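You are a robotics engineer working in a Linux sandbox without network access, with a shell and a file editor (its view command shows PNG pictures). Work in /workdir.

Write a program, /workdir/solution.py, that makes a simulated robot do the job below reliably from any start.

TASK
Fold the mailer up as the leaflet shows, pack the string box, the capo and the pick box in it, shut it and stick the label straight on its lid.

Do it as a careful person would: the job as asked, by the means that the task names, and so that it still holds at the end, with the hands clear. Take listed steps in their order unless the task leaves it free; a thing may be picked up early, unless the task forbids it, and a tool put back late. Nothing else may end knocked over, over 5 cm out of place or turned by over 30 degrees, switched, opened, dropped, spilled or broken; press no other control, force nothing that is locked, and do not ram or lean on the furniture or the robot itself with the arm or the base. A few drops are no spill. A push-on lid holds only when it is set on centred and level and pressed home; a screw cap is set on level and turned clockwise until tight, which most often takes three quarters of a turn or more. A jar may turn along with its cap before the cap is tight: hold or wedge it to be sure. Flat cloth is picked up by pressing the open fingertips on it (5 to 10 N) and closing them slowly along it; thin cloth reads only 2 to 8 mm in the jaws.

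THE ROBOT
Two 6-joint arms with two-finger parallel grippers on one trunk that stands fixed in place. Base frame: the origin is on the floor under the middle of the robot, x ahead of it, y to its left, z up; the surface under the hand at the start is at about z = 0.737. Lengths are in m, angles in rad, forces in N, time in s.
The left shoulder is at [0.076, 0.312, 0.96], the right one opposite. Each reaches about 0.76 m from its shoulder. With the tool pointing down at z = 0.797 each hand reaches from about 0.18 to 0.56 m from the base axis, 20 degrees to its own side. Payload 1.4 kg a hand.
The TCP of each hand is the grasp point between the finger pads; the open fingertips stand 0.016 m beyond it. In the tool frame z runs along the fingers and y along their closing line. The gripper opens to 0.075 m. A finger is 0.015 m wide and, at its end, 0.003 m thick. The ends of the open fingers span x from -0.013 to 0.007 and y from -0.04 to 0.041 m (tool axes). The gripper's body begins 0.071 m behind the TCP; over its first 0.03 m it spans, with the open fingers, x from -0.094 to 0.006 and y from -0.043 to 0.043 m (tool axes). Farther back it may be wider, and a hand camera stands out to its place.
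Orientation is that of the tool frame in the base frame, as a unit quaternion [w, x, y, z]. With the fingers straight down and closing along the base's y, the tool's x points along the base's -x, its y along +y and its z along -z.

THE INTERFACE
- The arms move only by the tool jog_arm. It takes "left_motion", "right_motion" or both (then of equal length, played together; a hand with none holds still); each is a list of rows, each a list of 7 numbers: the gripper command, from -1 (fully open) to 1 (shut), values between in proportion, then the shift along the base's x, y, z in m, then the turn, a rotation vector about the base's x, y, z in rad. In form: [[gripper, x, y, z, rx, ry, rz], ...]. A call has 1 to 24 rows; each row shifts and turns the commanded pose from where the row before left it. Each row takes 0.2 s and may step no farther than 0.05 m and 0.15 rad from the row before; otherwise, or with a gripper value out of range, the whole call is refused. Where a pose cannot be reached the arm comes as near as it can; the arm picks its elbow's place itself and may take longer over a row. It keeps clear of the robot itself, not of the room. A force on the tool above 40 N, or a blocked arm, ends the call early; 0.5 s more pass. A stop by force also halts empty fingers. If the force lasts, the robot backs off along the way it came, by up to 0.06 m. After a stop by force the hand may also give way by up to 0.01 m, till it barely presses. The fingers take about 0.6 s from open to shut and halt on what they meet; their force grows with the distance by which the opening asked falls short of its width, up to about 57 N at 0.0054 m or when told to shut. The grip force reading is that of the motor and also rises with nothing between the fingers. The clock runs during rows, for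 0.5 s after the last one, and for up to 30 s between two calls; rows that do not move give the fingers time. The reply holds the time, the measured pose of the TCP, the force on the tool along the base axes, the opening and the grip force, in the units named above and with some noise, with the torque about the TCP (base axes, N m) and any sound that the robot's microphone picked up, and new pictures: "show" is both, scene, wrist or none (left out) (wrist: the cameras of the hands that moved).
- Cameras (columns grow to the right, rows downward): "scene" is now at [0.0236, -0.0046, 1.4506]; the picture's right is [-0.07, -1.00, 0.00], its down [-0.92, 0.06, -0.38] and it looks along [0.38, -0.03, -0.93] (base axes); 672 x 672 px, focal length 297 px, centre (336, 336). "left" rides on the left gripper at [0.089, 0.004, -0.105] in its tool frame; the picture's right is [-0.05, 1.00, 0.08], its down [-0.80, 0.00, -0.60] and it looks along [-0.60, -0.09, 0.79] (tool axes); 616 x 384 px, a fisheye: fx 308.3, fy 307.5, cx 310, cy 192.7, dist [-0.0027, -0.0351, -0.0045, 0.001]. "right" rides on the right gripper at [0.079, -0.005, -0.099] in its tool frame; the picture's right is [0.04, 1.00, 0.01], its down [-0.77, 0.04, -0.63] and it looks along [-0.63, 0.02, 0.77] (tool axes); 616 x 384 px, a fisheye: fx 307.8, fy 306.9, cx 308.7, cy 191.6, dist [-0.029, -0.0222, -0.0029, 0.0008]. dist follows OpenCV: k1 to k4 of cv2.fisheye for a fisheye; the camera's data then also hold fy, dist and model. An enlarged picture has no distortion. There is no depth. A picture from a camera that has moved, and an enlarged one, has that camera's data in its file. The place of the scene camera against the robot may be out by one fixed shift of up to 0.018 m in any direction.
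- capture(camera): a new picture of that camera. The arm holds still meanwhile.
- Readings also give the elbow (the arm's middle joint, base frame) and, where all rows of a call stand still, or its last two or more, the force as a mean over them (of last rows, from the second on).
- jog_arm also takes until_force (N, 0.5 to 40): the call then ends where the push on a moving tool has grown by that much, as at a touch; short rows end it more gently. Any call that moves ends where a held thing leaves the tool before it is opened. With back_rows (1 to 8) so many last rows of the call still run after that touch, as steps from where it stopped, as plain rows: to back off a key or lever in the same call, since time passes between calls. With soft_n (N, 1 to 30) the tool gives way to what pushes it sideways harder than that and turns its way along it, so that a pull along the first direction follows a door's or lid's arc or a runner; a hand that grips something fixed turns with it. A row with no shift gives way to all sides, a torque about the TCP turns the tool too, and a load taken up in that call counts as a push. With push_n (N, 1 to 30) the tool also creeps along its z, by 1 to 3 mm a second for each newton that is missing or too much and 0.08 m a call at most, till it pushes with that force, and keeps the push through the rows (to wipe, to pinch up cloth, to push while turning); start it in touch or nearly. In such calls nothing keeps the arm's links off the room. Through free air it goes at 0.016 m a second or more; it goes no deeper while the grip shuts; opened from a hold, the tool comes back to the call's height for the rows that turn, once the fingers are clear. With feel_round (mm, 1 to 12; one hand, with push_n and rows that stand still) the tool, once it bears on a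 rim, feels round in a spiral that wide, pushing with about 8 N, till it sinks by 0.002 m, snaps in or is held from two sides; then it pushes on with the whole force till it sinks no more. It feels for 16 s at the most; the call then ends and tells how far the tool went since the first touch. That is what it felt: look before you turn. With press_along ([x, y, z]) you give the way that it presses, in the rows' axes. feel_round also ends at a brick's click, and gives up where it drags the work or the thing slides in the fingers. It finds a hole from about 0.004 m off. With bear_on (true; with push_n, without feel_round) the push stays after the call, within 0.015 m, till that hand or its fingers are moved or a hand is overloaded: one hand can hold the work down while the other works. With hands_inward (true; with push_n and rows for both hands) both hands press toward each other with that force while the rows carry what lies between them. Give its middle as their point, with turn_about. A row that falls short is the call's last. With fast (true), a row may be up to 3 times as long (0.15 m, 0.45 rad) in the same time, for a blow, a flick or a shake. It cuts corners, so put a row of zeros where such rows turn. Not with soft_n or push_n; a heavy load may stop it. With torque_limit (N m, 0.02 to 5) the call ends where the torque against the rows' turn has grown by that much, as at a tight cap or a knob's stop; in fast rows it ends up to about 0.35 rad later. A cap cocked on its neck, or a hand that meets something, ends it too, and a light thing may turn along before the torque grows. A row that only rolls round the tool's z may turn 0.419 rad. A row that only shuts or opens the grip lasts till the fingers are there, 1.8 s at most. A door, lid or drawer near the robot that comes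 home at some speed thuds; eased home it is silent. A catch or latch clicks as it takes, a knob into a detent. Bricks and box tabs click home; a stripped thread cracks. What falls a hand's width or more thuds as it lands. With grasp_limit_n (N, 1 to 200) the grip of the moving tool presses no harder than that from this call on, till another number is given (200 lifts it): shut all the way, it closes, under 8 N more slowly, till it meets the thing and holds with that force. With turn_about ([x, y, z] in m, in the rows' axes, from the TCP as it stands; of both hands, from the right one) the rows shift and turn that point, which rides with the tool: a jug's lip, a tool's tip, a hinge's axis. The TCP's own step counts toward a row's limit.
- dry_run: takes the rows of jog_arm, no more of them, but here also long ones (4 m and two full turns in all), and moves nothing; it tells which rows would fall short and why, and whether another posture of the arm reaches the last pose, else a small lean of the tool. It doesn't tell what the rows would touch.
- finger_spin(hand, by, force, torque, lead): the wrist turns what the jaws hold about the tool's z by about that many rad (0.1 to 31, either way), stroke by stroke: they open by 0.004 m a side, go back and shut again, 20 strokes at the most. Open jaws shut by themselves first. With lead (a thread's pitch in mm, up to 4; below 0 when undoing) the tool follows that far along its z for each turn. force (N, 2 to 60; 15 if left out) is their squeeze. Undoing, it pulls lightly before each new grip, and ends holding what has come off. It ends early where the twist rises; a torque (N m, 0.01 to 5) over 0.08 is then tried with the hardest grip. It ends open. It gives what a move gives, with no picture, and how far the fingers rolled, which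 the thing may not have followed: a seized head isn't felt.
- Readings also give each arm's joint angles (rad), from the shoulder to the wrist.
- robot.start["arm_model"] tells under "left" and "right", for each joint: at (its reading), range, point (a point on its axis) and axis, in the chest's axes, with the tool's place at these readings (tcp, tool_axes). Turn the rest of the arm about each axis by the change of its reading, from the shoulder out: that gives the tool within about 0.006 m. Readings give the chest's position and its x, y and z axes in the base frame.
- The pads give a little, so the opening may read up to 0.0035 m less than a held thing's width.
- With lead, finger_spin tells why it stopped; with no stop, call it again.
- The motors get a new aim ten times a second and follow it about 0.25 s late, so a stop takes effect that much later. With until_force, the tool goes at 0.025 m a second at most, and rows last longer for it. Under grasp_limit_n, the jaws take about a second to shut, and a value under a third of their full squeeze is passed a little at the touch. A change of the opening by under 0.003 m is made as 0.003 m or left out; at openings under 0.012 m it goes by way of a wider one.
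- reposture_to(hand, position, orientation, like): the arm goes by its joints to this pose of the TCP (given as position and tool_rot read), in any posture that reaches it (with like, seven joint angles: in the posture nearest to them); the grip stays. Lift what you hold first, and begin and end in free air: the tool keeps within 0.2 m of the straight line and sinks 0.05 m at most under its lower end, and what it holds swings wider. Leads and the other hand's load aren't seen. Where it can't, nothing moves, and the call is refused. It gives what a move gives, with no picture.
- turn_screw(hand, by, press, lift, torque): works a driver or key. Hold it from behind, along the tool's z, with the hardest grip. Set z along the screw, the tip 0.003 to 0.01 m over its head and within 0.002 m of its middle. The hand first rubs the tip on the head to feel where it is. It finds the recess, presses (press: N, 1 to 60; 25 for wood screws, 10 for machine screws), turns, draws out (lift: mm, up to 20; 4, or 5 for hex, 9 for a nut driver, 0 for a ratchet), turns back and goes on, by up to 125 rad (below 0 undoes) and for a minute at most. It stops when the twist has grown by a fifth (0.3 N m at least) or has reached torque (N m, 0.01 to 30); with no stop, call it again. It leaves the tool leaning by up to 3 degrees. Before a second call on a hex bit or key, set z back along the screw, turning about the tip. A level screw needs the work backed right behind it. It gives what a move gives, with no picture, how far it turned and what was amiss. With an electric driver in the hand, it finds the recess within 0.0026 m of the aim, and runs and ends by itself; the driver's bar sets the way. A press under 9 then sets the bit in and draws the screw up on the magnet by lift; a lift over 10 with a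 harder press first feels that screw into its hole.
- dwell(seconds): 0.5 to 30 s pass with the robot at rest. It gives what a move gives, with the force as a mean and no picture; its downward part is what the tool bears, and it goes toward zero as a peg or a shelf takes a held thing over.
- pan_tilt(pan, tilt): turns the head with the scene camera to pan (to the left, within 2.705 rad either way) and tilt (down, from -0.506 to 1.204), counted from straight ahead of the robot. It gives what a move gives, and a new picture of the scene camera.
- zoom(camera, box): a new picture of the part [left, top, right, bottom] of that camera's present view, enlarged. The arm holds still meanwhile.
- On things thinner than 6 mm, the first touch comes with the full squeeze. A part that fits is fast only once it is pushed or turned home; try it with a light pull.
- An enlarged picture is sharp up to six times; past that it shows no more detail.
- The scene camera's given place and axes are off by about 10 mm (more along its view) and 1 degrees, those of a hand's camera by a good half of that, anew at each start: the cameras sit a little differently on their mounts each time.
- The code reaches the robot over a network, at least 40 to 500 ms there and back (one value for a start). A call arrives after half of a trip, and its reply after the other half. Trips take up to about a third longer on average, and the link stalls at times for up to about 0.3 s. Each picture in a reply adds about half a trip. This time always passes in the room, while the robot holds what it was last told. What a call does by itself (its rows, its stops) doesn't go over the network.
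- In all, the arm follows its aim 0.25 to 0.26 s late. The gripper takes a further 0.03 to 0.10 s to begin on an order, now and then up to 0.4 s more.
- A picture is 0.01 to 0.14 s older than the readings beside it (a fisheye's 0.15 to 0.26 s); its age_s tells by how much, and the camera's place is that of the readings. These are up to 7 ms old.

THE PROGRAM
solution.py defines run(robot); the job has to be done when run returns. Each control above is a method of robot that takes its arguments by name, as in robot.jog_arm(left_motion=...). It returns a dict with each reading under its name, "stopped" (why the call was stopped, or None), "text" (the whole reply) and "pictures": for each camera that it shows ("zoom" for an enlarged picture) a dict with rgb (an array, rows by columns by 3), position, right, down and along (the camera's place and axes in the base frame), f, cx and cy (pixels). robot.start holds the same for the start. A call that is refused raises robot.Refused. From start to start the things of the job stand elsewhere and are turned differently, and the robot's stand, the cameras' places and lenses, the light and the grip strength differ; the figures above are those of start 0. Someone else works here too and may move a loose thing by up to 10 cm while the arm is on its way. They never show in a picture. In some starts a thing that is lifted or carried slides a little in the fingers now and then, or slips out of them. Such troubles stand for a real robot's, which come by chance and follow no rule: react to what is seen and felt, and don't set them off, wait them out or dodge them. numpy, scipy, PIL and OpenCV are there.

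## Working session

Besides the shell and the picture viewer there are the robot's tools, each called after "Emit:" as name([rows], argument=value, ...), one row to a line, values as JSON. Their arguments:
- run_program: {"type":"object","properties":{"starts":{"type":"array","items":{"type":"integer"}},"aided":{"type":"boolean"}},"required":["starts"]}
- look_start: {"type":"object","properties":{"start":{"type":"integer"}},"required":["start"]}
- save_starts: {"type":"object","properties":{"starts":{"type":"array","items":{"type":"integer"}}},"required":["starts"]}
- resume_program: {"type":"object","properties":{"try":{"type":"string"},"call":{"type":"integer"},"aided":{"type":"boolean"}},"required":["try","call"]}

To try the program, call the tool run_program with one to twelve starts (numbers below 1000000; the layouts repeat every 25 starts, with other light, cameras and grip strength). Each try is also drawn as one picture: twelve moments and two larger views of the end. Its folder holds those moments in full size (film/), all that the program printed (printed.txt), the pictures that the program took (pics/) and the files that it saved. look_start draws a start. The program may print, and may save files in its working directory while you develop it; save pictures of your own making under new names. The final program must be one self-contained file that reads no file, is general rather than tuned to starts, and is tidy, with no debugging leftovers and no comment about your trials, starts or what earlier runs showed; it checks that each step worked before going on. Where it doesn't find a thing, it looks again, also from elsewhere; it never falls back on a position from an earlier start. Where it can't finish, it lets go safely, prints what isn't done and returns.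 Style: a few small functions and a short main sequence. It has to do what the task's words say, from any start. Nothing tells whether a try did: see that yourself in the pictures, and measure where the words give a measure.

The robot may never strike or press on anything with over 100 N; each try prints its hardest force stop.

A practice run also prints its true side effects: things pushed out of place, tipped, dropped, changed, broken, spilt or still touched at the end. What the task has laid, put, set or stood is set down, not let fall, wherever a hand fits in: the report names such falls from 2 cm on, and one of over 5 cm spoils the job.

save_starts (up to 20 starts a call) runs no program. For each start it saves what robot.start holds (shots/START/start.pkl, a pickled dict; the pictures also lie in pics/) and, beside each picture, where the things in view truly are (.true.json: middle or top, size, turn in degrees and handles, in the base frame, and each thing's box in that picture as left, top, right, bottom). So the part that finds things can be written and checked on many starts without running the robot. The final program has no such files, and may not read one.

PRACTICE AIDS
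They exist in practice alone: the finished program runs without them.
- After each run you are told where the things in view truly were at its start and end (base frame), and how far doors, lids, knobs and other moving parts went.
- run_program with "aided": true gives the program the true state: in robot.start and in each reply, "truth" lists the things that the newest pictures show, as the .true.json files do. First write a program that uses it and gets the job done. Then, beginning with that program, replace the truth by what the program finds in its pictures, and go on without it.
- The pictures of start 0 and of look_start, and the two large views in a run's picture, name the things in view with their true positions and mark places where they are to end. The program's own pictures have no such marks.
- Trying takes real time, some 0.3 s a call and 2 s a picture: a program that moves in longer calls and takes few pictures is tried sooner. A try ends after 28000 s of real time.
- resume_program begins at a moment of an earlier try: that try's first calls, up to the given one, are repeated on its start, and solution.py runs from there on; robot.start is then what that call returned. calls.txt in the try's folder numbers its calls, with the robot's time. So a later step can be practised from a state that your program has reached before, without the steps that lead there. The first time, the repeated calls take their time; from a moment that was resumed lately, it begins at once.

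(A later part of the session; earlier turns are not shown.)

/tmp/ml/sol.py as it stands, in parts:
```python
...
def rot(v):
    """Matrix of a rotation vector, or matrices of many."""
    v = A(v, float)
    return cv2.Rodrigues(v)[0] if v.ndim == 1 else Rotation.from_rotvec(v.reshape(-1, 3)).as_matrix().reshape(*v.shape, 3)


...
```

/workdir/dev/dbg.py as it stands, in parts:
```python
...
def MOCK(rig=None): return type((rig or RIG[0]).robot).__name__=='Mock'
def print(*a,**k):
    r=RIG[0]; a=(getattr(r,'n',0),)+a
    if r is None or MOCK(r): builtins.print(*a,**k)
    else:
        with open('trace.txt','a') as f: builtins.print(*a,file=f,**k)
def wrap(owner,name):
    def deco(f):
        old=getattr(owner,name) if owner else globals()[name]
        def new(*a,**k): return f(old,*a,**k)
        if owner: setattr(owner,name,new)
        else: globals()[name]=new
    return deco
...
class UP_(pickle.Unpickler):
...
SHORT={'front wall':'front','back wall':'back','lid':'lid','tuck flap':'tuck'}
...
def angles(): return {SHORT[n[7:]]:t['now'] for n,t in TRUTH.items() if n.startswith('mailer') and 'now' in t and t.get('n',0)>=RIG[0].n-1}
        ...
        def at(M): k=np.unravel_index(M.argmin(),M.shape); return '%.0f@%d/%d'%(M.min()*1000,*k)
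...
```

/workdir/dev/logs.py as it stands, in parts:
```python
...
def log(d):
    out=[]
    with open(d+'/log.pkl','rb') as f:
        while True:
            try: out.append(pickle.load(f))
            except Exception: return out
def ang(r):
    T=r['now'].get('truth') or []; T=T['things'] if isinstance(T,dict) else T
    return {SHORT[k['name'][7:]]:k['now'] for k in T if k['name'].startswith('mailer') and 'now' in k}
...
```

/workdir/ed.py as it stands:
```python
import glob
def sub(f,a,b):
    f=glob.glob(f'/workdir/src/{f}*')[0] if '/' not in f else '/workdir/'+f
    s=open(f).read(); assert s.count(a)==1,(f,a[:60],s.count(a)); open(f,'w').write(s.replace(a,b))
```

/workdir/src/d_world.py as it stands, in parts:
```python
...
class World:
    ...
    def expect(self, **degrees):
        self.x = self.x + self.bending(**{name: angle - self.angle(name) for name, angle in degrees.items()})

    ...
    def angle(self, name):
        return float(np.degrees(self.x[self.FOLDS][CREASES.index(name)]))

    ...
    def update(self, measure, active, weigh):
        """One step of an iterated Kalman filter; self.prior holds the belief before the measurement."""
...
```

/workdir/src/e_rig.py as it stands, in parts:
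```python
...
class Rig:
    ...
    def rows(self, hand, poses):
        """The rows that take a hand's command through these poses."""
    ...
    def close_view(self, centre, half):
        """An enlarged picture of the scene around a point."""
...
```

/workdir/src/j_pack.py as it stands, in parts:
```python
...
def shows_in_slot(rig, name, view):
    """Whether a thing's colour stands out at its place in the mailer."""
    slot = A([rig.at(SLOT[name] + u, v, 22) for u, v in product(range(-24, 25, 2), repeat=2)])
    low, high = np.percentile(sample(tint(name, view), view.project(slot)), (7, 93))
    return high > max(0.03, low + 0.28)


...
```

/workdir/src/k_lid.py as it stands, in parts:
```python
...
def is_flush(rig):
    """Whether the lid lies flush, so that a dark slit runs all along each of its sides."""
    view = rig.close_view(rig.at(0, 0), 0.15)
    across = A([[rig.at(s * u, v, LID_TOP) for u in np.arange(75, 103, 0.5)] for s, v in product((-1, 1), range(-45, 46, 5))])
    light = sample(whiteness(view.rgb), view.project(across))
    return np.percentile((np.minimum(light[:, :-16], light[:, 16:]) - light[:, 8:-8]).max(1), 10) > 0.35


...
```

```bash
cd /workdir && cat > /tmp/e1.py <<'E'
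from ed import sub
sub('k_', '''        if tries % 2 and world.angle("tuck") > 72:''', '''        if tries % 2 and (tries > 2 or world.angle("tuck") > 72):''')
sub('k_', '''        return world.angle("lid") > 84 and not shows_in_slot(rig, "capo", rig.close_view(rig.at(0, 0), 0.15))
''', '''        world.expect(lid=min(world.angle("lid"), 56))
        return is_flush(rig)
''')
sub('k_', '''LID = ["lid", "tuck", "wingL", "wingR"]
''', '''LID = ["lid", "tuck", "wingL", "wingR"]
LID_TOP = 57        # the shut lid's height (mm)
''')
sub('l_', '''LABEL_U, LID_TOP = 17, 57       # where the leaflet has the label, and the shut lid's height (mm)''', '''LABEL_U = 17        # where the leaflet has the label (mm)''')
E
PYTHONPATH=. python3 /tmp/e1.py; cat src/g_hold.py; sed -n 150,290p dev/dbg.py
```

```text
# ---------------------------------------------------------------- holding and moving the mailer

END = {LEFT: "L", RIGHT: "R"}
PLACES = A(list(product(np.arange(0.33, 0.52, 0.02), np.arange(-0.26, 0.27, 0.02), rad(np.arange(-130, -49, 8)))))
# Places (x, y, yaw) where the arms best reach the work.
FOR_WALLS, FOR_SIDES, FOR_LID = A([0.455, -0.02, -1.34]), A([0.445, 0, -1.57]), A([0.4, 0, -1.57])


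class Hinge(NamedTuple):
    """Places and tool axes about a point of a crease (mm, degrees; at 0 its panel lies along flat)."""
    point: np.ndarray
    axis: np.ndarray
    flat: np.ndarray

    def along(self, angle):
        return rot(self.axis * rad(angle)) @ self.flat

    def at(self, radius, angle, ahead=0.0):
        return self.point + (self.along(angle) * radius + self.along(angle + 90) * ahead) / 1000

    def next(self, radius, angle):
        """The crease at the far edge of this one's panel."""
        return self._replace(point=self.at(radius, angle))

    def tool(self, angle, lean, camera):
        """The hand stands out at this angle, closes across the crease, leans along it and has its camera that way."""
        return frame(-self.along(angle) - self.axis * np.tan(rad(lean)), x=self.axis * camera)

    def pushing(self, length, angle, R, gap, overlap=0, force=0.0):
        """The pose in which one finger's pad, reaching that far over the panel's far edge, holds it at this angle."""
        z, y = R[:, 2], R[:, 1] * np.sign(np.cross(R[:, 1], R[:, 2]) @ self.axis)
        inward = z / np.linalg.norm(np.cross(z, self.axis)) if z @ self.along(angle + 90) < 0 else -self.along(angle)
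        return Pose(self.at(length, angle, -CARD / 2) + inward * overlap / 1000 + y * gap / 2, R, gap, force * self.along(angle + 90))

    def turned(self, pose, angle):
        R = rot(self.axis * rad(angle))
        return pose.carried(R, self.point - R @ self.point)


def crease(rig, name, place):
    """A panel's crease as it lies now, at this u or v of the pattern."""
    parent, (u, v), (a, b), _ = PANELS[name]
    R, t = rig.world.panels()[parent]
    return Hinge(t + R @ A([place if a else u, v if a else place, CARD / 2]) / 1000, R @ [a, b, 0], R @ [-b, a, 0])


def tilted(rig, toward, tilt, camera):
    """Tool axes for a hand that leans by tilt toward a way (u, v), with its camera toward a way (u, v)."""
    return frame(-rig.way(*toward) * np.sin(rad(tilt)) - UP * np.cos(rad(tilt)), x=rig.way(*camera))


def pressing(p, R, force):
    """Touch first and only then bear down, so that nothing slides."""
    return [Pose(p + 0.018 * UP, R), Pose(p - 0.003 * UP, R), Pose(p, R, 0.0, -force * UP)]


def pin_options(rig, spots, force, height=CARD):
    """Ways for a hand to hold the mailer down at one of these spots (dislike, u, v)."""
    return [(dislike + (tilt / 35) ** 2, Way(hold=pressing(p, R, force)))
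            for dislike, u, v in spots for p in [rig.at(u, v, height)] for tilt, R in LEANS]


def side_parts(hand):
    return [name + END[hand] for name in ("outer", "top", "inner", "fear", "bear")]


def gripping(grip, borne):
    return Way(hold=[grip.back(0.06, gap=0.04), grip.back(0.03, gap=0.04), grip.moved(gap=0.028), grip, borne])


def wall_grip_options(rig, hand, force):
    """Ways to grip a finished side wall and press it down, with a twist that keeps the mailer's far end on the table too."""
    s, options = SIDE[hand], []
    for place, lean, camera in product((-24, -10), (12, 20, 26), (s, -s)):
        outer = crease(rig, "outer" + END[hand], place)
        grip = Pose(outer.at(18, 90, 3.3), outer.tool(90, s * lean, camera))
        borne = Pose(grip.p, rot(rig.way(0, -s) * force * 0.005) @ grip.R, 0.0, -force * UP)
        options.append((abs(lean - 20) / 8 + (place + 24) / 20 + (camera != s), gripping(grip, borne)))
    return options


def front_grip_options(rig, hand):
    front = crease(rig, "front", 28 * SIDE[hand])
    return [(4 + (lean / 20) ** 2, gripping(grip, grip.moved(force=-0.5 * UP))) for lean, camera in product(range(-30, 31, 15), (1, -1))
            for grip in [Pose(front.at(28, 90), front.tool(90, lean, camera))]]


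def take_hold(rig, ways):
    """Follow ways whose last two poses are the touch and the press."""
    rig.exits.update({h: way[-2::-1] for h, way in ways.items()})
    rig.move({h: way[:-2] for h, way in ways.items()}, step=0.02, grasp_limit_n=200)
    if any(np.linalg.norm(rig.miss(h)) > 0.015 for h in ways):
        raise Trouble("a hand meets something on its way in")
    rig.settle(*ways, within=0.002)
    rig.move({h: way[-2:-1] for h, way in ways.items()}, step=0.008, wait=2)
    if any(way[0].gap and not 0.001 < rig.gap(h) < 0.016 for h, way in ways.items()):
        raise Trouble("the wall is not in the fingers")
    rig.move({h: way[-1:] for h, way in ways.items()}, step=0.01)


def draw_back(rig, hand):
    """Ease off and take a hand out of whatever it is in."""
    rig.trim[hand] = np.zeros(3)
    pose = Pose(*rig.pose(hand), min(rig.gap(hand) + 0.015, OPEN))
    options = [(dislike, [pose.back(far).moved(UP * high)])
               for dislike, far, high in ((30, 0, 0.005), (0, 0.06, 0.01), (2, 0.03, 0.04), (4, 0, 0.06), (15, 0.025, 0.005))]
    with suppress(Trouble):
        rig.move({hand: [pose] + options[rig.rate(hand, options, rig.world.card())[0].argmin()][1]}, step=0.012)


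def let_go(rig):
    for _ in range(3):
        exits, rig.exits = rig.exits, {}
        with suppress(Trouble):
            if exits:
                rig.move({h: way[:1] for h, way in exits.items()}, step=0.015)
                rig.trim.update({h: np.zeros(3) for h in exits})
                rig.move(exits, step=0.015)
            return rig.park()
        for hand in HANDS:
            draw_back(rig, hand)
    raise Trouble("the arms do not get clear")


def crowding(rig, places):
    """For each of these places, the cost of the mailer coming near other things or the robot, or its floor near the table's edge."""
    now = rig.world.place()
    middles = places * LEVEL + rig.at(0, 0) * UP
    edges = (rig.world.edges()[0][::3] - rig.at(0, 0)) @ rot(UP * (now - places)) + middles[:, None]
    room = np.minimum(rig.room(edges), edges[..., 0] - 0.12).min(1)
    return short(room, 0.025, 0.006) + short(room, 0.006, 0.0007) + short(-rig.table.distance(middles), 0.09, 0.02)


def next_stop(rig, goal):
    """A place on the least crowded way to a goal that takes only a small turn and shift."""
    now, cell = rig.world.place(), A([0.015, 0.015, 0.06])
    start = ((now - goal + np.pi) % (2 * np.pi) - np.pi) / cell
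    corner = np.minimum(start, 0).round() - 6
    cells = np.stack(np.indices(np.abs(start).round().astype(int) + 13), -1) + corner
    toll = A([crowding(rig, now + (layer.reshape(-1, 3) - start) * cell) for layer in cells]).reshape(cells.shape[:3]) / 10
    rest, lengths = np.where(cells.any(-1), 1e9, 0), np.linalg.norm(np.indices((3, 3, 3)) - 1, axis=0)
    for _ in range(80):
        rest = np.minimum(rest, grey_erosion(rest, structure=-lengths) + toll)
    hop = np.linalg.norm(cells - start, axis=-1)
    near = (hop < 9.3) & (rest <= max(rest.flat[hop.argmin()] - 3, 0))
    line = map_coordinates(toll, (np.linspace(start, cells[near], 10) - corner).T, order=1).mean(1)
    return now + (cells[near][(hop[near] * (0.5 + 0.7 * line) + rest[near]).argmin()] - start) * cell


def slide_options(rig, hand, motions):
    """Ways for a hand to press on a level panel on its own side and take that along. The fingers creep on card, so they go farther."""
    panels, middles, options = rig.world.panels(), A([turn @ rig.at(0, 0) + shift for turn, shift in motions]), []
    spots = [(0, "lid", 55, 152), (0, "lid", 55, 200)] if rig.world.angle("lid") > 80 else [
        (0, "floor", 55, 0), (0, "outer", 125, 0), (4, "inner", 186, 0), (0, "front", 70, -88), (0, "back", 70, 88), (0, "lid", 40, 150)]
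    for (dislike, name, u, v), end in product(spots, HANDS):
        R, t = panels.get(name + END[end]) or panels[name]
        spot = t + R @ flat([(SIDE[end] * u, v)])[0] + UP * CARD / 2000
        track = A([turn @ spot + shift for turn, shift in motions])
        track += 0.5 * (track - track[2]) - 0.25 * (middles - middles[2])
        aside, drag = -SIDE[hand] * (motions[2][0] @ (spot - rig.at(0, 0)))[1], 4 * unit(track[-1] - spot + 1e-9) - 10 * UP
        for tilt, R in LEANS[::2] if abs(R[2, 2]) > 0.99 and aside > 0 else []:
            options.append((dislike + 5 - aside / 0.04 + (tilt / 25) ** 2, Way(
                hold=pressing(track[0], R, 10), draw=[Pose(p, R, 0.0, drag) for p in track[1:]], leave=pressing(track[-1], R, 0)[1::-1])))
    card, (R, t) = rig.world.card(), motions[-1]
    costs = [rig.rate(hand, [(dislike, way[part]) for dislike, way in options], points)[0]
             for part, points in ((slice(3), card), (slice(-3, None), card @ R.T + t))]
    return [(cost, way) for cost, (_, way) in zip(np.max(costs, 0), options)]


def carry_options(rig, hand, motions):
    """Ways for a hand to take the mailer along by a wall that is locked."""
    grips, card = wall_grip_options(rig, hand, 0.5), rig.world.card(side_parts(hand) + ["front"])
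    if rig.world.angle("outerR") > 80:
        grips += front_grip_options(rig, hand)
    costs = [rig.rate(hand, [(dislike, way.carried(R, t)) for dislike, way in grips], card @ R.T + t)[0] for R, t in motions]
    return [(cost, Way(hold=way, draw=[way[-1].carried(*m) for m in motions[1:]], leave=way.carried(*motions[-1])[-2::-1]))
            for cost, (_, way) in zip(np.max(costs, 0), grips)]


def move_mailer(rig, goal):
    """Take the mailer over the table: by a wall if it is open and has a locked one, else under both hands."""
    world = rig.world
    motions = [motion(world.place(), place) for place in np.linspace(world.place(), goal, 5)]
    if world.angle("outerL") > 80 > world.angle("lid"):
        plans = [{h: (carry_options(rig, h, motions), [-UP])} for h in HANDS if world.angle("outer" + END[h]) > 80]
        ways = rig.best(min(plans, key=lambda plan: rig.weigh(plan)[0]))
    else:
        ways = rig.best({h: (slide_options(rig, h, motions), [-UP]) for h in HANDS})
    rig.travel({h: way[0] for h, way in ways.items()})
    check_mailer(rig)
    take_hold(rig, {h: way.hold for h, way in ways.items()})
    rig.exits = {}
    rig.move({h: way.draw for h, way in ways.items()}, step=0.008, turn=0.08)
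    with suppress(Trouble):
        rig.settle(*ways, within=0.004, most=0.025)
    world.x[world.PLACE], rig.exits = goal, {h: way.leave for h, way in ways.items()}
    let_go(rig)
    look(rig)


def better_place(rig, plan, wish, least):
    """The place for the mailer, if there is one, where the hands' plans cost least and less than this."""
    world, here, goal = rig.world, rig.world.x.copy(), None
    dislikes = place_dislikes(rig, wish)
    order = dislikes.copy()
    for _ in range(30):
        k = order.argmin()
        if order[k] >= least:
            break
        world.x[world.PLACE] = PLACES[k]
        cost = dislikes[k] + rig.weigh(plan(), least=least - dislikes[k])[0]
        least, goal = (cost, PLACES[k]) if cost < least else (least, goal)
        order += 6 * np.exp(-(((PLACES - PLACES[k]) / [0.03, 0.045, 0.2]) ** 2).sum(1))
        order[k] = np.inf
    world.x = here
    return goal


def make_room(rig, plan, wish):
    """The hands' ways for a step, after moving the mailer if they reach it much better elsewhere."""
    least, ways = rig.weigh(plan())
    for bother in (12, 25, 60):
        goal = better_place(rig, plan, wish, least - bother) if least > bother else None
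        if goal is None:
            break
        shift_mailer(rig, goal)
        least, ways = rig.weigh(plan())
    if not ways:
        raise Trouble("there is no room for the arms to do it")
    return ways


def place_dislikes(rig, wish):
    """How much worse than the best each place is: crowded, far from the wished one or with the feeder in the right hand's way."""
    beside = PLACES * LEVEL + rig.at(0, 0) * UP + rot(UP * PLACES) @ [0.17, 0.12, 0.04]
    dislikes = np.concatenate([crowding(rig, some) for some in np.array_split(PLACES, 10)])
    dislikes += ((np.abs(PLACES - wish) / [0.03, 0.018, 0.14]) ** [2, 1, 2]).sum(1)
    dislikes += short(rig.obstacles["feeder"].distance(beside), 0.11, 0.025)
    return dislikes - dislikes.min()


def shift_mailer(rig, goal):
    for _ in range(12):
        stop = next_stop(rig, goal)
        move_mailer(rig, stop)
        if np.allclose(np.sin(stop - goal), 0):
            return
    raise Trouble("the mailer does not turn")


def is_near(seen, thing):
    return seen and np.linalg.norm(seen.middle - thing.middle) < 0.012 and abs(seen.axes[:, 0] @ thing.axes[:, 1]) < 0.15


def make_sure(rig, seen, place):
    """Go on only if a thing is still seen in its place, or was found there again after the arms had hidden it."""
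    if not seen and not any(np.linalg.norm(place - doubt) < 0.006 for doubt in rig.doubts):
        rig.doubts.append(place)
        raise Doubt("it is not seen where it was")


def check_mailer(rig):
    """Look past the arms whether the mailer is still in its place."""
    world, before = rig.world, rig.world.x
    world.nudge(rig.close_view(rig.at(0, 50, 30), 0.27), world.SLIDES, (16, 8, 4, 2))
    moved, world.x = np.abs(world.x - before)[world.PLACE], before
    make_sure(rig, (moved < [0.007, 0.007, 0.05]).all(), rig.at(0, 0))


def set_to(rig, wish, hand, plans):
    """Bring a hand to the beginning of its work and let the other one hold the mailer. plans gives (options, card to avoid) for each."""
    world, other = rig.world, OTHER[hand]
    ways = make_room(rig, lambda: {h: (list(options), card) for h, (options, card) in zip((hand, other), plans())}, wish)
    planned = world.place()
    rig.travel({h: way[0] for h, way in ways.items()})
    check_mailer(rig)
    take_hold(rig, {other: ways[other].carried(*motion(planned, world.place()))})
    world.loosen(0.003, 1)
    world.see(rig.view(hand))
    return ways[hand].carried(*motion(planned, world.place()))


def persist(rig, what, step, is_done, tries=4):
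    """Take a step until it is seen to be done. Both are told how often it has been taken before."""
    rig.snags, rig.doubts, failures = {h: [] for h in HANDS}, [], 0
    while failures < tries and len(rig.doubts) < 12:
        try:
            step(failures)
        except Trouble as trouble:
            print(f"{what}: {trouble}")
            failures -= isinstance(trouble, Doubt)
            for hand in set(HANDS) - set(rig.exits):
                draw_back(rig, hand)
        let_go(rig)
        if is_done(max(failures, 0)):
            return
        failures += 1
    raise Trouble(f"{what} does not work")
@wrap(None,'persist')
def _(old,rig,what,step,*a):
    def st(n):
        mark(rig); print('-',what,n,'t=%.0f'%rig.now['t']); step(n)
    return old(rig,what,st,*a)
@wrap(None,'locate')
def _(old,rig,name,near):
    if MOCK(rig) and not hasattr(rig,'offline'): rig.park(); return rig.obstacles[name]
    b=old(rig,name,near); t=TRUTH.get(name)
    if t:
        e=(b.middle-t['centre'])*1000; dy=(np.degrees(np.arctan2(b.axes[1,0],b.axes[0,0]))-t['yaw']-90*(name=='label')+90)%180-90
        if np.linalg.norm(e)>4 or abs(dy)>2.5 or t['tilt']>2: print('  locate',name,'err',e,'%.1f'%dy,'tilt',t['tilt'])
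    return b
_pose,_gap,_heard=Rig.pose,Rig.gap,Rig.heard
Rig.pose=lambda s,h: (s.goal[h].p.copy(),s.goal[h].R) if MOCK(s) else _pose(s,h)
Rig.gap=lambda s,h: max(s.goal[h].gap,.009 if any(f.name=='take_hold' for f in traceback.extract_stack()) else .04 if s.stage.startswith('pack') else .0022) if MOCK(s) else _gap(s,h)
Rig.heard=lambda s,n: 1 if MOCK(s) else _heard(s,n)
def true_block(t,turn=0): return Block(A(t['centre']),rot(UP*rad((t['yaw']+turn+90)%180-90)),A(t['size'])[[1,0,2] if turn else [0,1,2]]/2)
def mock_vision(rig):
    global find_item,find_label
    seen=[]; find_label=lambda view,*a: (seen.append(1) if view.name!="scene" else None) or (rig.obstacles["label"] if seen else None)
    find_item=lambda name,*a: rig.obstacles[name]; World.search=lambda *a: 0
def mock_bearings(rig):
    T={t['name']:t for t in rig.robot.start['truth']}; m=T['mailer']; w=rig.world; rig.turn_head(0,1.15)
    w.x[w.BOX]=[*m['centre'][:2],m['centre'][2]-.0014,0,0,rad(m['yaw'])]; w.reset(slice(None),w.x,0); middle=rig.at(0,0)
    for n in ITEMS: rig.obstacles[n]=true_block(T[n])
    note_label(rig,true_block(T['label'],90))
    rig.obstacles['tray']=true_block(T['spares tray']) if 'spares tray' in T else Block(rig.obstacles['capo'].middle*LEVEL+middle*UP,frame(UP,x=rig.obstacles['pick box'].middle-rig.obstacles['string box'].middle),A([.143,.085,.005]))
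    view=rig.head; yaws=np.arcsin(rig.obstacles['label'].axes[1,0])+rad(np.arange(-6,7,1.5))
    rig.table=find_border(view,-brownness(view.rgb),.8,middle-[.17,0,0],(.11,.01),yaws)
    rig.obstacles["leaflet"]=find_border(view,whiteness(view.rgb),.36,rig.table.middle,(.04,.08),yaws)
    mock_vision(rig)
    rig.park()
def drive(robot,last=None,first=None):
    rig=RIG[0]=restore(robot) if STATE else Rig(robot); todo=list(steps()); names=[n for n,_ in todo]
    todo=todo[names.index(first or getattr(rig,'stage',names[0])):]; t0=time.time(); ok='ok'
    try:
        for name,step in todo:
            rig.stage=name; rig.n=getattr(rig,'n',0); mark(rig)
            (mock_bearings if MOCK(rig) and step is get_bearings else step)(rig)
            if step is get_bearings: tell(rig,'bearings'); print('  table',(rig.table.middle-rig.table.axes[:,0]*.5)*1000,'leaflet',(rig.obstacles['leaflet'].middle-rig.obstacles['leaflet'].axes[:,0]*.5)*1000)
            if MOCK(rig): mark(rig,name.replace(' ','_'))
            if last and last in name: break
    except Exception as e:
        ok='FAILED '+name+': '+repr(e); print('ERROR',ok,[(f.name,f.lineno) for f in traceback.extract_tb(e.__traceback__) if f.name not in('new','_','st')][1:])
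    if not MOCK(rig): mark(rig)
    print('END',ok,'t=%.0f real %.0f cpu %.0f'%(rig.now['t'],time.time()-t0,time.process_time()),'MB',__import__('resource').getrusage(0).ru_maxrss//1024)
    return rig
@wrap(None,'prise')
def _(old,rig,hand,way):
    old(rig,hand,way)
    if not MOCK(rig): tell(rig,' prised',False)
@wrap(None,'pinch')
def _(old,rig,hand,*a):
    try: old(rig,hand,*a)
    except Trouble:
        show(rig,hand); rig.view(hand); tell(rig,' nopinch',False); raise
@wrap(None,'press_label')
def _(old,rig):
    def rep():
        if MOCK(rig): return
        v=rig.close_view(rig.at(0,0),.16); b=find_label(v,rig.at(0,0,LID_TOP)-UP*LABEL_HEIGHT,.13); t=TRUTH.get('label'); m=TRUTH.get('mailer')
        print('  label seen',b and (rig.local(b.middle),np.degrees(np.arcsin(b.axes[:,0]@rig.way(1,0))).round(1)),'true',t and ((A(t['centre'])-m['centre'])@rot(UP*rad(m['yaw']))*1000,round(t['yaw']-m['yaw'],1)))
    rep(); old(rig); rep()
def lidstate(rig,tag=''):
    a=angles(); print('   ',tag,' '.join(f'{k}={a[k]:.0f}' for k in('front','back','lid','tuck','wingL','wingR') if k in a),box_error(rig))
def watching(*names):
    def _w(self,hand,drift):
        a=angles(); show(self,hand,' '.join(f'{k}={a[k]:.0f}' for k in names if k in a))
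    Rig.watch=_w
@wrap(None,'better_place')
def _(old,rig,plan,wish,least):
    c=COST[0]; g=old(rig,plan,wish,least)
    if g is not None: print('  here %.0f'%c,'-> goal (%.2f %.2f %.0f)'%(*g[:2],np.degrees(g[2])),'dislike %.0f'%place_dislikes(rig,wish)[np.abs(PLACES-g).sum(1).argmin()])
    return g
@wrap(Rig,'call')
def _(old,self,control,**k):
    r=old(self,control,**k)
    if not MOCK(self):
        fs=[f.name+':%d'%f.lineno for f in traceback.extract_stack() if f.name not in('new','_','st','call','move','push','<lambda>')]
        with open('log.pkl','ab') as f: pickle.dump(dict(n=self.n,control=control,by=fs[-2:],now={k:v for k,v in r.items() if k!='pictures'},goal={h:tuple(g) for h,g in self.goal.items()},trim=dict(self.trim),pose={h:self.world.true_pose(h,self.joints(h),*read_pose(r,h)) for h in HANDS},x=self.world.x.copy()),f)
    return r
@wrap(None,'shows_in_slot')
def _(old,rig,name,view):
    if MOCK(rig): return np.abs(rig.local(rig.obstacles[name].middle)[:2]).max()<70
    r=old(rig,name,view); t=TRUTH.get(name); m=TRUTH.get('mailer')
    if t and m:
        l=(A(t['centre'])-m['centre'])@rot(UP*rad(m['yaw']))*1000
        if r or np.abs(l[:2]).max()<100: print('  slot',r,l.round(),'yaw %.0f'%((t['yaw']-m['yaw'])%180),'tilt',t['tilt'])
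    return r
@wrap(None,'pick_up')
def _(old,rig,name,hand,way):
    t=rig.obstacles[name]; print('  pick',name,hand[0],'off %.0f gap %.0f'%(np.linalg.norm((way.take[0].p-t.middle)[:2])*1000,way.take[0].gap*1000),describe(rig,way.take[0])); return old(rig,name,hand,way)
```

```bash
cd /workdir && cat >> dev/dbg.py <<'E'
@wrap(None,'is_flush')
def _(old,rig):
    if MOCK(rig): return rig.world.angle('lid')>55
    r=old(rig); print('  flush',r,'lid',angles().get('lid')); return r
E
cat dev/sides.py; python3 dev/sides.py 120_; cat /tmp/q17.py; python3 /tmp/q17.py
```

```text
"""sides.py RUN: course of roll_side: outer/top/inner [fear bear]"""
exec(open('/workdir/dev/logs.py').read())
for d in sorted(sum((glob.glob(f'/workdir/runs/{a}*') for a in sys.argv[1:]),[])):
    T={}; out=[]; cur=0
    for r in log(d):
        T.update(ang(r)); by=[b.split(':')[0] for b in r['by']]
        if r['control']!='jog_arm': continue
        if 'roll_in' not in by and 'press_home' not in by: cur=0; continue
        if not cur: e='R' if r['now']['right_finger_gap']>.02 else 'L'; out.append([f"{d[14:].replace('_start','/')} {r['n']} {e}"]); cur=1
        if 'roll_in' in by: out[-1].append("%.0f/%.0f/%.0f[%.0f %.0f]"%tuple(T[k+e] for k in('outer','top','inner','fear','bear')))
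        else: out[-1].append('.')
    for o in out: print(' '.join(o).replace('. ','.'))
120/54 467 L 92/64/46[101 101] 91/72/22[98 98] 91/71/52[96 96] ....
120/54 539 R 90/99/43[94 94] ....
120/60 370 L 91/91/44[94 94] ....
120/60 430 R 90/11/126[93 93] ........................................
120/60 494 R 90/34/69[91 91] 90/34/69[91 91] 90/34/69[91 92] 90/34/69[91 92] 90/34/69[92 92] 90/34/69[92 92] 90/34/69[92 92] 90/34/69[92 92]
120/60 519 R 90/40/95[92 92] ........................................
120/60 583 R 90/42/99[90 90] ........................................
120/60 648 R 90/42/99[91 91] ........................................
120/60 714 R 90/42/100[91 91] ........................................
120/60 779 R 90/40/105[91 90] ........................................
120/60 846 R 88/41/97[91 90] ........................................
120/61 392 L 91/67/63[96 96] .........
120/61 486 R 90/100/40[94 92] ....
120/66 440 L 91/74/64[94 94] .........
120/66 503 R 90/100/37[94 92] .......
120/67 631 L 97/73/8[135 134] 90/74/-0[106 107] 94/71/11[114 114] 76/88/2[93 94] 92/87/5[122 123] 66/96/3[92 94] 70/96/10[107 109] 62/98/3[92 94]
120/67 657 L 87/81/7[92 94] 41/81/7[92 94] 86/83/7[92 94] 41/81/7[92 94] 86/82/7[92 94] 41/81/7[92 94] 86/81/7[92 94] 40/81/7[92 94]
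120/67 688 L 91/94/26[94 94] ....
120/67 791 R 91/99/36[94 94] ....
120/69 387 L 91/55/84[94 94] .........
120/69 446 R 90/36/102[94 92] ........................................
120/69 505 R 90/42/96[90 90] ........................................
120/69 564 R 90/42/95[90 90] ........................................
120/69 623 R 90/42/97[90 90] ........................................
120/69 683 R 90/37/103[90 90] ........................................
120/69 743 R 90/-9/126[90 90] ......................................
120/71 496 L 91/62/74[95 95] .........
120/71 555 R 90/99/11[94 93] 88/80/3[93 93] 90/99/12[93 92] 88/80/3[92 92] 90/99/12[92 92] 89/80/3[92 92] 90/99/11[92 91] 89/80/3[91 91]
120/71 589 R 65/104/2[98 98] 62/104/4[94 93] 62/104/4[96 96] 62/104/4[97 97] 62/104/4[97 97] 62/104/4[96 96] 62/103/4[97 97] 62/103/4[97 97]
120/71 615 R 62/23/97[92 87] ........................
120/71 665 R 90/77/57[91 91] .........
120/72 459 L 92/60/44[102 119] 91/69/21[99 96] 91/69/70[94 97] .........
120/72 521 R 90/100/42[93 92] ....
120/73 472 L 92/66/34[122 102] 91/74/15[99 100] 92/68/42[107 99] 91/75/20[97 98] 91/74/44[100 96] .........
120/73 579 R 90/100/42[92 93] ....
120/8 551 L 90/98/41[93 93] ....
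120/8 602 R 90/99/40[94 94] ....
exec(open('/workdir/dev/logs.py').read())
rows=[]
for d in sorted(glob.glob('/workdir/runs/11[89]_start*')+glob.glob('/workdir/runs/120_start*')):
    T={}; cur=0; seen=set()
    for r in log(d):
        P=dict(T); T.update(ang(r)); by=[b.split(':')[0] for b in r['by']]
        if r['control']!='jog_arm': continue
        if 'roll_in' not in by: cur=0; continue
        e,h=('R',RIGHT) if r['now']['right_finger_gap']>.02 else ('L',LEFT)
        if not cur:
            if e in seen: continue
            seen.add(e); b=dict(zip(CREASES,np.degrees(r['x'][World.FOLDS])))
            rows.append(f"{e} {d[14:].replace('_start','/')} f{P['front']:.0f} b{b['back']:.0f} t{P['top'+e]:.0f} o{P['outer'+e]:.0f} ears {P['fear'+e]:.0f} {P['bear'+e]:.0f}:")
        cur+=1
        if cur%2 and cur<6: rows[-1]+=" %.0f/%.0f[%.0f %.0f]z%.0f"%(*(T[k+e] for k in('top','inner','fear','bear')),(r['goal'][h][0]-r['pose'][h][0])[2]*1000)
print('\n'.join(sorted(rows)))
L 118/0 f79 b81 t63 o80 ears 91 95: 67/22[120 124]z-41 68/22[113 113]z-41 69/22[110 110]z-42
L 118/1 f78 b84 t65 o80 ears 92 93: 73/69[94 94]z-11
L 118/12 f80 b82 t66 o81 ears 93 94: 98/44[92 92]z-6
L 118/13 f78 b81 t69 o80 ears 93 91: 62/77[95 95]z-12
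L 118/16 f86 b81 t68 o81 ears 89 90: 98/43[92 93]z-5
L 118/20 f85 b78 t68 o79 ears 94 92: 60/44[123 101]z-33 81/57[94 93]z-9
L 118/3 f87 b80 t72 o79 ears 92 92: 99/43[93 93]z-7
L 118/5 f86 b81 t61 o81 ears 88 93: 99/39[93 93]z-9
L 118/7 f81 b78 t66 o82 ears 94 94: 60/77[95 95]z-13
L 119/11 f84 b82 t67 o84 ears 99 90: 99/39[92 92]z-8
L 119/18 f86 b83 t68 o81 ears 94 92: 99/34[93 93]z-14
L 119/19 f83 b81 t69 o84 ears 98 94: 98/43[93 93]z-5
L 119/23 f86 b82 t64 o82 ears 96 89: 88/30[96 95]z-25
L 119/6 f86 b80 t67 o80 ears 88 92: 98/39[92 92]z-9
L 120/54 f79 b81 t65 o84 ears 88 95: 64/46[101 101]z-33 71/52[96 96]z-25
L 120/60 f80 b82 t67 o81 ears 94 94: 91/44[94 94]z-15
L 120/61 f80 b80 t64 o84 ears 95 95: 67/63[96 96]z-18
L 120/66 f81 b81 t66 o81 ears 93 94: 74/64[94 94]z-11
L 120/67 f79 b80 t70 o83 ears 92 94: 73/8[135 134]z-44 71/11[114 114]z-47 87/5[122 123]z-45
L 120/69 f78 b80 t71 o83 ears 96 95: 55/84[94 94]z-9
L 120/71 f78 b81 t70 o79 ears 89 94: 62/74[95 95]z-14
L 120/72 f77 b85 t66 o84 ears 88 95: 60/44[102 119]z-37 69/70[94 97]z-12
L 120/73 f85 b80 t74 o85 ears 92 90: 66/34[122 102]z-36 68/42[107 99]z-31 74/44[100 96]z-26
L 120/8 f80 b81 t68 o82 ears 92 94: 98/41[93 93]z-7
R 118/1 f88 b89 t64 o85 ears 93 96: 99/38[92 93]z-11
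R 118/12 f88 b89 t67 o84 ears 91 91: 100/36[90 90]z-12
R 118/13 f88 b89 t66 o81 ears 95 94: 99/36[94 94]z-11
R 118/20 f88 b90 t64 o85 ears 92 93: 100/33[92 92]z-14
R 118/3 f88 b89 t69 o84 ears 92 95: 100/41[92 94]z-6
R 118/5 f88 b89 t65 o84 ears 92 89: 99/40[91 90]z-7
R 118/7 f88 b89 t65 o85 ears 89 100: 100/39[90 93]z-10
R 119/6 f88 b89 t68 o81 ears 90 96: 99/42[90 93]z-5
R 120/54 f88 b89 t64 o84 ears 95 94: 99/43[94 94]z-5
R 120/60 f88 b89 t4 o84 ears 93 93: 11/126[93 93]z-10
R 120/61 f88 b89 t68 o85 ears 96 92: 100/40[94 92]z-8
R 120/66 f88 b89 t65 o84 ears 96 93: 100/37[94 92]z-14
R 120/67 f88 b89 t62 o84 ears 95 98: 99/36[94 94]z-12
R 120/69 f88 b89 t20 o85 ears 94 92: 36/102[94 92]z-13
R 120/71 f88 b90 t61 o79 ears 94 92: 99/11[94 93]z-29 99/12[93 92]z-28 99/12[92 92]z-28
R 120/72 f88 b89 t68 o85 ears 96 92: 100/42[93 92]z-7
R 120/73 f88 b89 t69 o84 ears 93 94: 100/42[92 93]z-6
R 120/8 f88 b89 t65 o86 ears 94 96: 99/40[94 94]z-7
```

```bash
cd /workdir && cat > /tmp/q19.py <<'E'
exec(open('/workdir/dev/logs.py').read())
for d in sorted(glob.glob('/workdir/runs/11[89]_start*')+glob.glob('/workdir/runs/120_start*')):
    T={}; rows={}; L=log(d)
    for i,r in enumerate(L):
        P=dict(T); T.update(ang(r)); by=[b.split(':')[0] for b in r['by']]
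        if r['control']!='jog_arm' or by!=['persist','step']: continue
        ch={k:abs(T.get(k,0)-P.get(k,0)) for k in('fearL','fearR','bearL','bearR')}; k=max(ch,key=ch.get)
        if T[k]>125 and ch[k]>60:
            w={'f':'front','b':'back'}[k[0]]; N=dict(T); N.update(ang(L[i+1])); h=LEFT if k[-1]=='L' else RIGHT
            R,t=rot([0,0,r['x'][47]]),r['x'][42:45]; p=(r['pose'][h][0]-t)@R*1000; g=(r['goal'][h][0]-t)@R*1000
            rows.setdefault(k,f"{k} {P.get(w,0):.0f}>{T.get(w,0):.0f}>{N.get(w,0):.0f} e{T[k]:.0f}>{N[k]:.0f} w{p[2]:.0f} dv{g[1]-p[1]:.0f}")
    print(d[14:].replace('_start','/'),' | '.join(v for k,v in rows.items() if k[0]=='f'))
E
python3 /tmp/q19.py; python3 - <<'E'
exec(open('/workdir/dev/logs.py').read())
r=log('/workdir/runs/120_start8')[400]; print(ang(r)); print(SHORT)
E
```

```text
118/0 
118/1 fearL 87>84>82 e126>167 w16 dv-4 | fearR 84>81>81 e166>93 w17 dv-6
118/12 fearL 87>85>82 e130>166 w14 dv-3
118/13 fearR 86>82>82 e171>95 w13 dv-2
118/16 fearL 94>90>89 e138>161 w9 dv-3 | fearR 90>87>86 e163>90 w13 dv-4
118/2 
118/20 fearL 92>88>87 e168>94 w11 dv-3 | fearR 87>86>85 e167>93 w11 dv-4
118/22 
118/3 fearL 92>88>88 e165>92 w13 dv-5 | fearR 92>87>86 e166>92 w14 dv-4
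118/5 fearL 92>88>86 e154>86 w11 dv-4 | fearR 87>86>86 e166>92 w10 dv-4
118/7 fearL 87>83>82 e169>94 w13 dv-3 | fearR 79>81>81 e131>161 w17 dv-1
118/9 
119/10 fearL 94>90>82 e149>172 w9 dv-5 | fearR 84>85>85 e170>95 w13 dv-2
119/11 fearL 94>90>88 e142>172 w7 dv-3 | fearR 87>87>87 e171>95 w12 dv-3
119/14 fearL 83>83>82 e170>96 w17 dv-4
119/15 fearL 86>86>86 e157>157 w12 dv-3
119/17 
119/18 fearL 92>89>88 e168>94 w13 dv-4 | fearR 89>87>86 e168>93 w10 dv-4
119/19 fearL 94>88>87 e127>169 w8 dv-3 | fearR 87>86>85 e169>95 w14 dv-3
119/21 fearL 89>88>87 e165>92 w12 dv-5 | fearR 87>86>86 e171>96 w13 dv-4
119/23 fearL 94>89>87 e141>167 w12 dv-4 | fearR 87>86>86 e169>94 w13 dv-5
119/4 fearL 94>90>88 e129>168 w9 dv-3 | fearR 88>87>87 e172>96 w11 dv-2
119/6 fearL 92>90>87 e153>85 w9 dv-2 | fearR 87>86>86 e163>90 w10 dv-7
119/8 
120/54 fearL 86>80>80 e154>154 w18 dv-7 | fearR 78>80>79 e155>172 w21 dv-3
120/60 fearL 87>82>82 e167>167 w16 dv-3 | fearR 81>81>81 e166>166 w16 dv-4
120/61 fearL 87>82>82 e168>168 w13 dv-4 | fearR 79>81>81 e169>169 w17 dv-4
120/66 fearL 87>82>82 e162>162 w14 dv-4 | fearR 81>83>83 e169>169 w18 dv-2
120/67 fearL 86>80>80 e162>162 w16 dv-3 | fearR 80>81>80 e156>169 w18 dv-5
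120/69 fearL 84>78>78 e168>168 w14 dv-4 | fearR 76>79>79 e168>168 w19 dv-3
120/71 fearL 88>83>83 e158>158 w16 dv-4 | fearR 82>85>81 e135>169 w23 dv-2
120/72 fearL 84>80>80 e152>152 w18 dv-4 | fearR 77>77>77 e170>170 w18 dv-2
120/73 fearL 85>80>80 e162>162 w16 dv-5 | fearR 80>80>80 e164>164 w15 dv-7
120/8 fearL 85>79>79 e162>162 w16 dv-5 | fearR 79>80>80 e165>165 w13 dv-5
{'fearR': -8.8, 'innerR': 0.4, 'topR': 0.1}
{'front wall': 'front', 'back wall': 'back', 'lid': 'lid', 'tuck flap': 'tuck', 'right front ear': 'fearR', 'right back ear': 'bearR', 'right outer wall': 'outerR', 'right wall top': 'topR', 'right inner wall': 'innerR', 'right lid wing': 'wingR', 'left front ear': 'fearL', 'left back ear': 'bearL', 'left outer wall': 'outerL', 'left wall top': 'topL', 'left inner wall': 'innerL', 'left lid wing': 'wingL'}
```

```bash
cd /workdir && diff <(sed -n '/^def front_options/,/^def lid_raise/p' old/src_118/h_walls.py) <(sed -n '/^def front_options/,/^def lid_raise/p' src/h_walls.py); ls runs/119_start10; cat dev/walls.py; python3 dev/walls.py 119 | cut -c1-230; python3 dev/walls.py 120 | cut -c1-230
```

```text
3c3
<     angles = np.linspace(rig.world.angle("front"), 163, 11)
---
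>     angles = np.linspace(rig.world.angle("front"), 156, 11)
18,19c18
<     rig.call("dwell", seconds=4)
<     rig.trim[LEFT] *= 0
---
>     bear_down(rig, LEFT)
calls.txt
data.pkl
log.pkl
mark_0.pkl
mark_111.pkl
mark_155.pkl
mark_196.pkl
mark_243.pkl
mark_244.pkl
mark_257.pkl
mark_272.pkl
mark_288.pkl
mark_331.pkl
mark_348.pkl
mark_70.pkl
mark_71.pkl
mark_96.pkl
ov_004_s.jpg
ov_014_l.jpg
ov_017_l.jpg
ov_020_l.jpg
ov_023_l.jpg
ov_026_l.jpg
ov_029_l.jpg
ov_032_l.jpg
ov_035_l.jpg
ov_038_r.jpg
ov_041_r.jpg
ov_044_r.jpg
ov_048_r.jpg
ov_051_r.jpg
ov_054_r.jpg
ov_057_r.jpg
ov_060_r.jpg
ov_062_s.jpg
ov_071_s.jpg
ov_078_l.jpg
ov_096_s.jpg
ov_103_l.jpg
ov_111_s.jpg
ov_129_s.jpg
ov_137_l.jpg
ov_155_s.jpg
ov_163_l.jpg
ov_196_s.jpg
ov_204_l.jpg
ov_243_s.jpg
ov_244_s.jpg
ov_256_s.jpg
ov_257_s.jpg
ov_265_l.jpg
ov_272_s.jpg
ov_280_l.jpg
ov_288_s.jpg
ov_304_s.jpg
ov_317_s.jpg
ov_324_l.jpg
ov_331_s.jpg
ov_340_r.jpg
ov_348_s.jpg
pics
printed.txt
solution.py
trace.txt
import sys; sys.path.insert(0,'dev')
from sum import *
for d in sorted(glob.glob(f'runs/{sys.argv[1]}_start*'),key=lambda s:int(s.split('start')[-1])):
    L=log(d); s=''; last=lambda nm,k:next((ang(x,nm) for x in L[:k][::-1] if ang(x,nm) is not None),0); seen=set()
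    for r in L:
        b=r['by'][-1]
        if r['control']=='dwell' and b.startswith('bear_down'):
            w='front wall' if 'front' in str(r['by']) else 'back wall'; k=next((x['n'] for x in L[r['n']:] if x['control']=='zoom'),len(L))
            s+=f" {w[0]}{last(w,r['n']):.0f}>{last(w,k):.0f}"
        if b.startswith('roll_in'):
            h='left' if r['now']['left_finger_gap']>.02 else 'right'
            if h not in seen: seen.add(h); k=next(x['n'] for x in L[:r['n']][::-1] if x['control']=='zoom'); s+=f" | {h[0]} {last('front wall',k):.0f}/{last('back wall',k):.0f} ears {last(h+' front ear',k):.0f}/{last(h+' back ear',k):.0f}:"
            s+=' r%.0f'%((r['pose'][h][0][2]-r['x'][44])*1000)
        if b.startswith('press_home') and r['now'][h+'_finger_force']>40: s+=' z%.0fg%.0f'%((r['pose'][h][0][2]-r['x'][44])*1000,r['now'][h+'_finger_gap']*1000)
        if 'click' in r['now']['text']: s+=' CLICK'
        if r['now']['stopped'] and 'left the tool' not in r['now']['stopped'] and r['control']=='jog_arm': s+=f" STOP{r['n']}:{b.split(':')[0]}"
    print(d.split('start')[1],s)
4  f159>94 b148>148
6  f159>94 b151>151 | l 86/80 ears 85/92: r25 z17g9 CLICK | r 88/88 ears 90/96: r20 z16g9 CLICK
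8  f158>93 b150>150 STOP393:travel
10  f160>94 b155>155
11  f160>94 b148>148 | l 84/81 ears 99/90: r23 z17g9 STOP431:press_home
14  f159>95 b156>156
15  f159>94 b154>154
17  f160>95 b150>150
18  f159>94 b154>154 | l 86/82 ears 94/92: r29 z19g8 STOP393:press_home z17g8 CLICK
19  f158>94 b148>148 | l 83/80 ears 98/94: r20 z17g8 CLICK
21  f159>95 b153>153
23  f159>93 b150>150 | l 86/82 ears 96/89: r41 z19g16 z13g9 CLICK
8  f144>86 b149>149 | l 80/80 ears 92/94: r22 z15g8 CLICK | r 88/88 ears 94/97: r22 z15g8 CLICK
54  f145>86 b150>150 | l 79/80 ears 88/95: r49 r69 r40 z20g9 CLICK | r 88/88 ears 95/95: r21 z16g9 CLICK STOP795:peel_label STOP807:peel_label STOP819:peel_label
60  f147>88 b148>148 | l 80/80 ears 94/94: r30 z19g9 STOP372:press_home CLICK | r 88/88 ears 93/93: r25 z14g8 z12g8 z11g8 z11g8 z11g8 z10g8 z11g8 z10g8 r57 r74 r57 r74 r56 r74 r56 r74 r30 z20g8 z16g8 z13g8 z13g8 z12g8 z13g8 z11g8 
61  f146>87 b147>147 | l 80/79 ears 95/95: r33 z16g8 CLICK z15g9 | r 88/88 ears 96/92: r24 z17g9 CLICK
66  f147>88 b132>132 b147>147 | l 81/79 ears 93/94: r27 z13g8 CLICK z14g9 | r 88/88 ears 96/93: r29 z19g15 CLICK z20g9
67  f145>86 b149>149 | l 79/78 ears 92/94: r60 r80 r62 r82 r60 r83 r61 r82 r45 r53 r45 r53 r46 r53 r47 r54 r39 z25g12 STOP690:press_home CLICK STOP742:lift_side | r 88/88 ears 95/98: r27 z15g8 CLICK STOP1074:peel_label
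69  f142>84 b148>148 | l 78/79 ears 96/95: r25 z13g8 z13g8 CLICK | r 88/88 ears 94/92: r28 z13g8 z14g8 z14g8 z15g8 z16g8 z16g8 z16g8 z17g8 r31 z18g8 z17g8 z17g8 z18g8 z18g8 z18g8 z18g8 z18g8 r31 z14g8 z17g8 z18g8 z17g8 z18g8 z17g8
71  f147>88 b149>149 f146>88 | l 78/79 ears 89/94: r29 z15g9 CLICK z18g9 | r 88/88 ears 94/93: r44 r65 r44 r66 r44 r65 r44 r68 r57 r77 r58 r76 r58 r77 r58 r77 r40 z39g54 z39g54 z12g52 z11g51 z11g50 z11g50 z13g51 z14g51 z15g51 r29 
72  f141>84 b153>153 | l 77/84 ears 87/95: r52 r65 r27 CLICK z14g8 | r 88/88 ears 96/92: r22 z16g8 CLICK
73  f144>85 b146>146 | l 85/79 ears 92/90: r52 r65 r46 r64 r41 CLICK z15g9 | r 88/88 ears 93/95: r22 z16g9 CLICK
```

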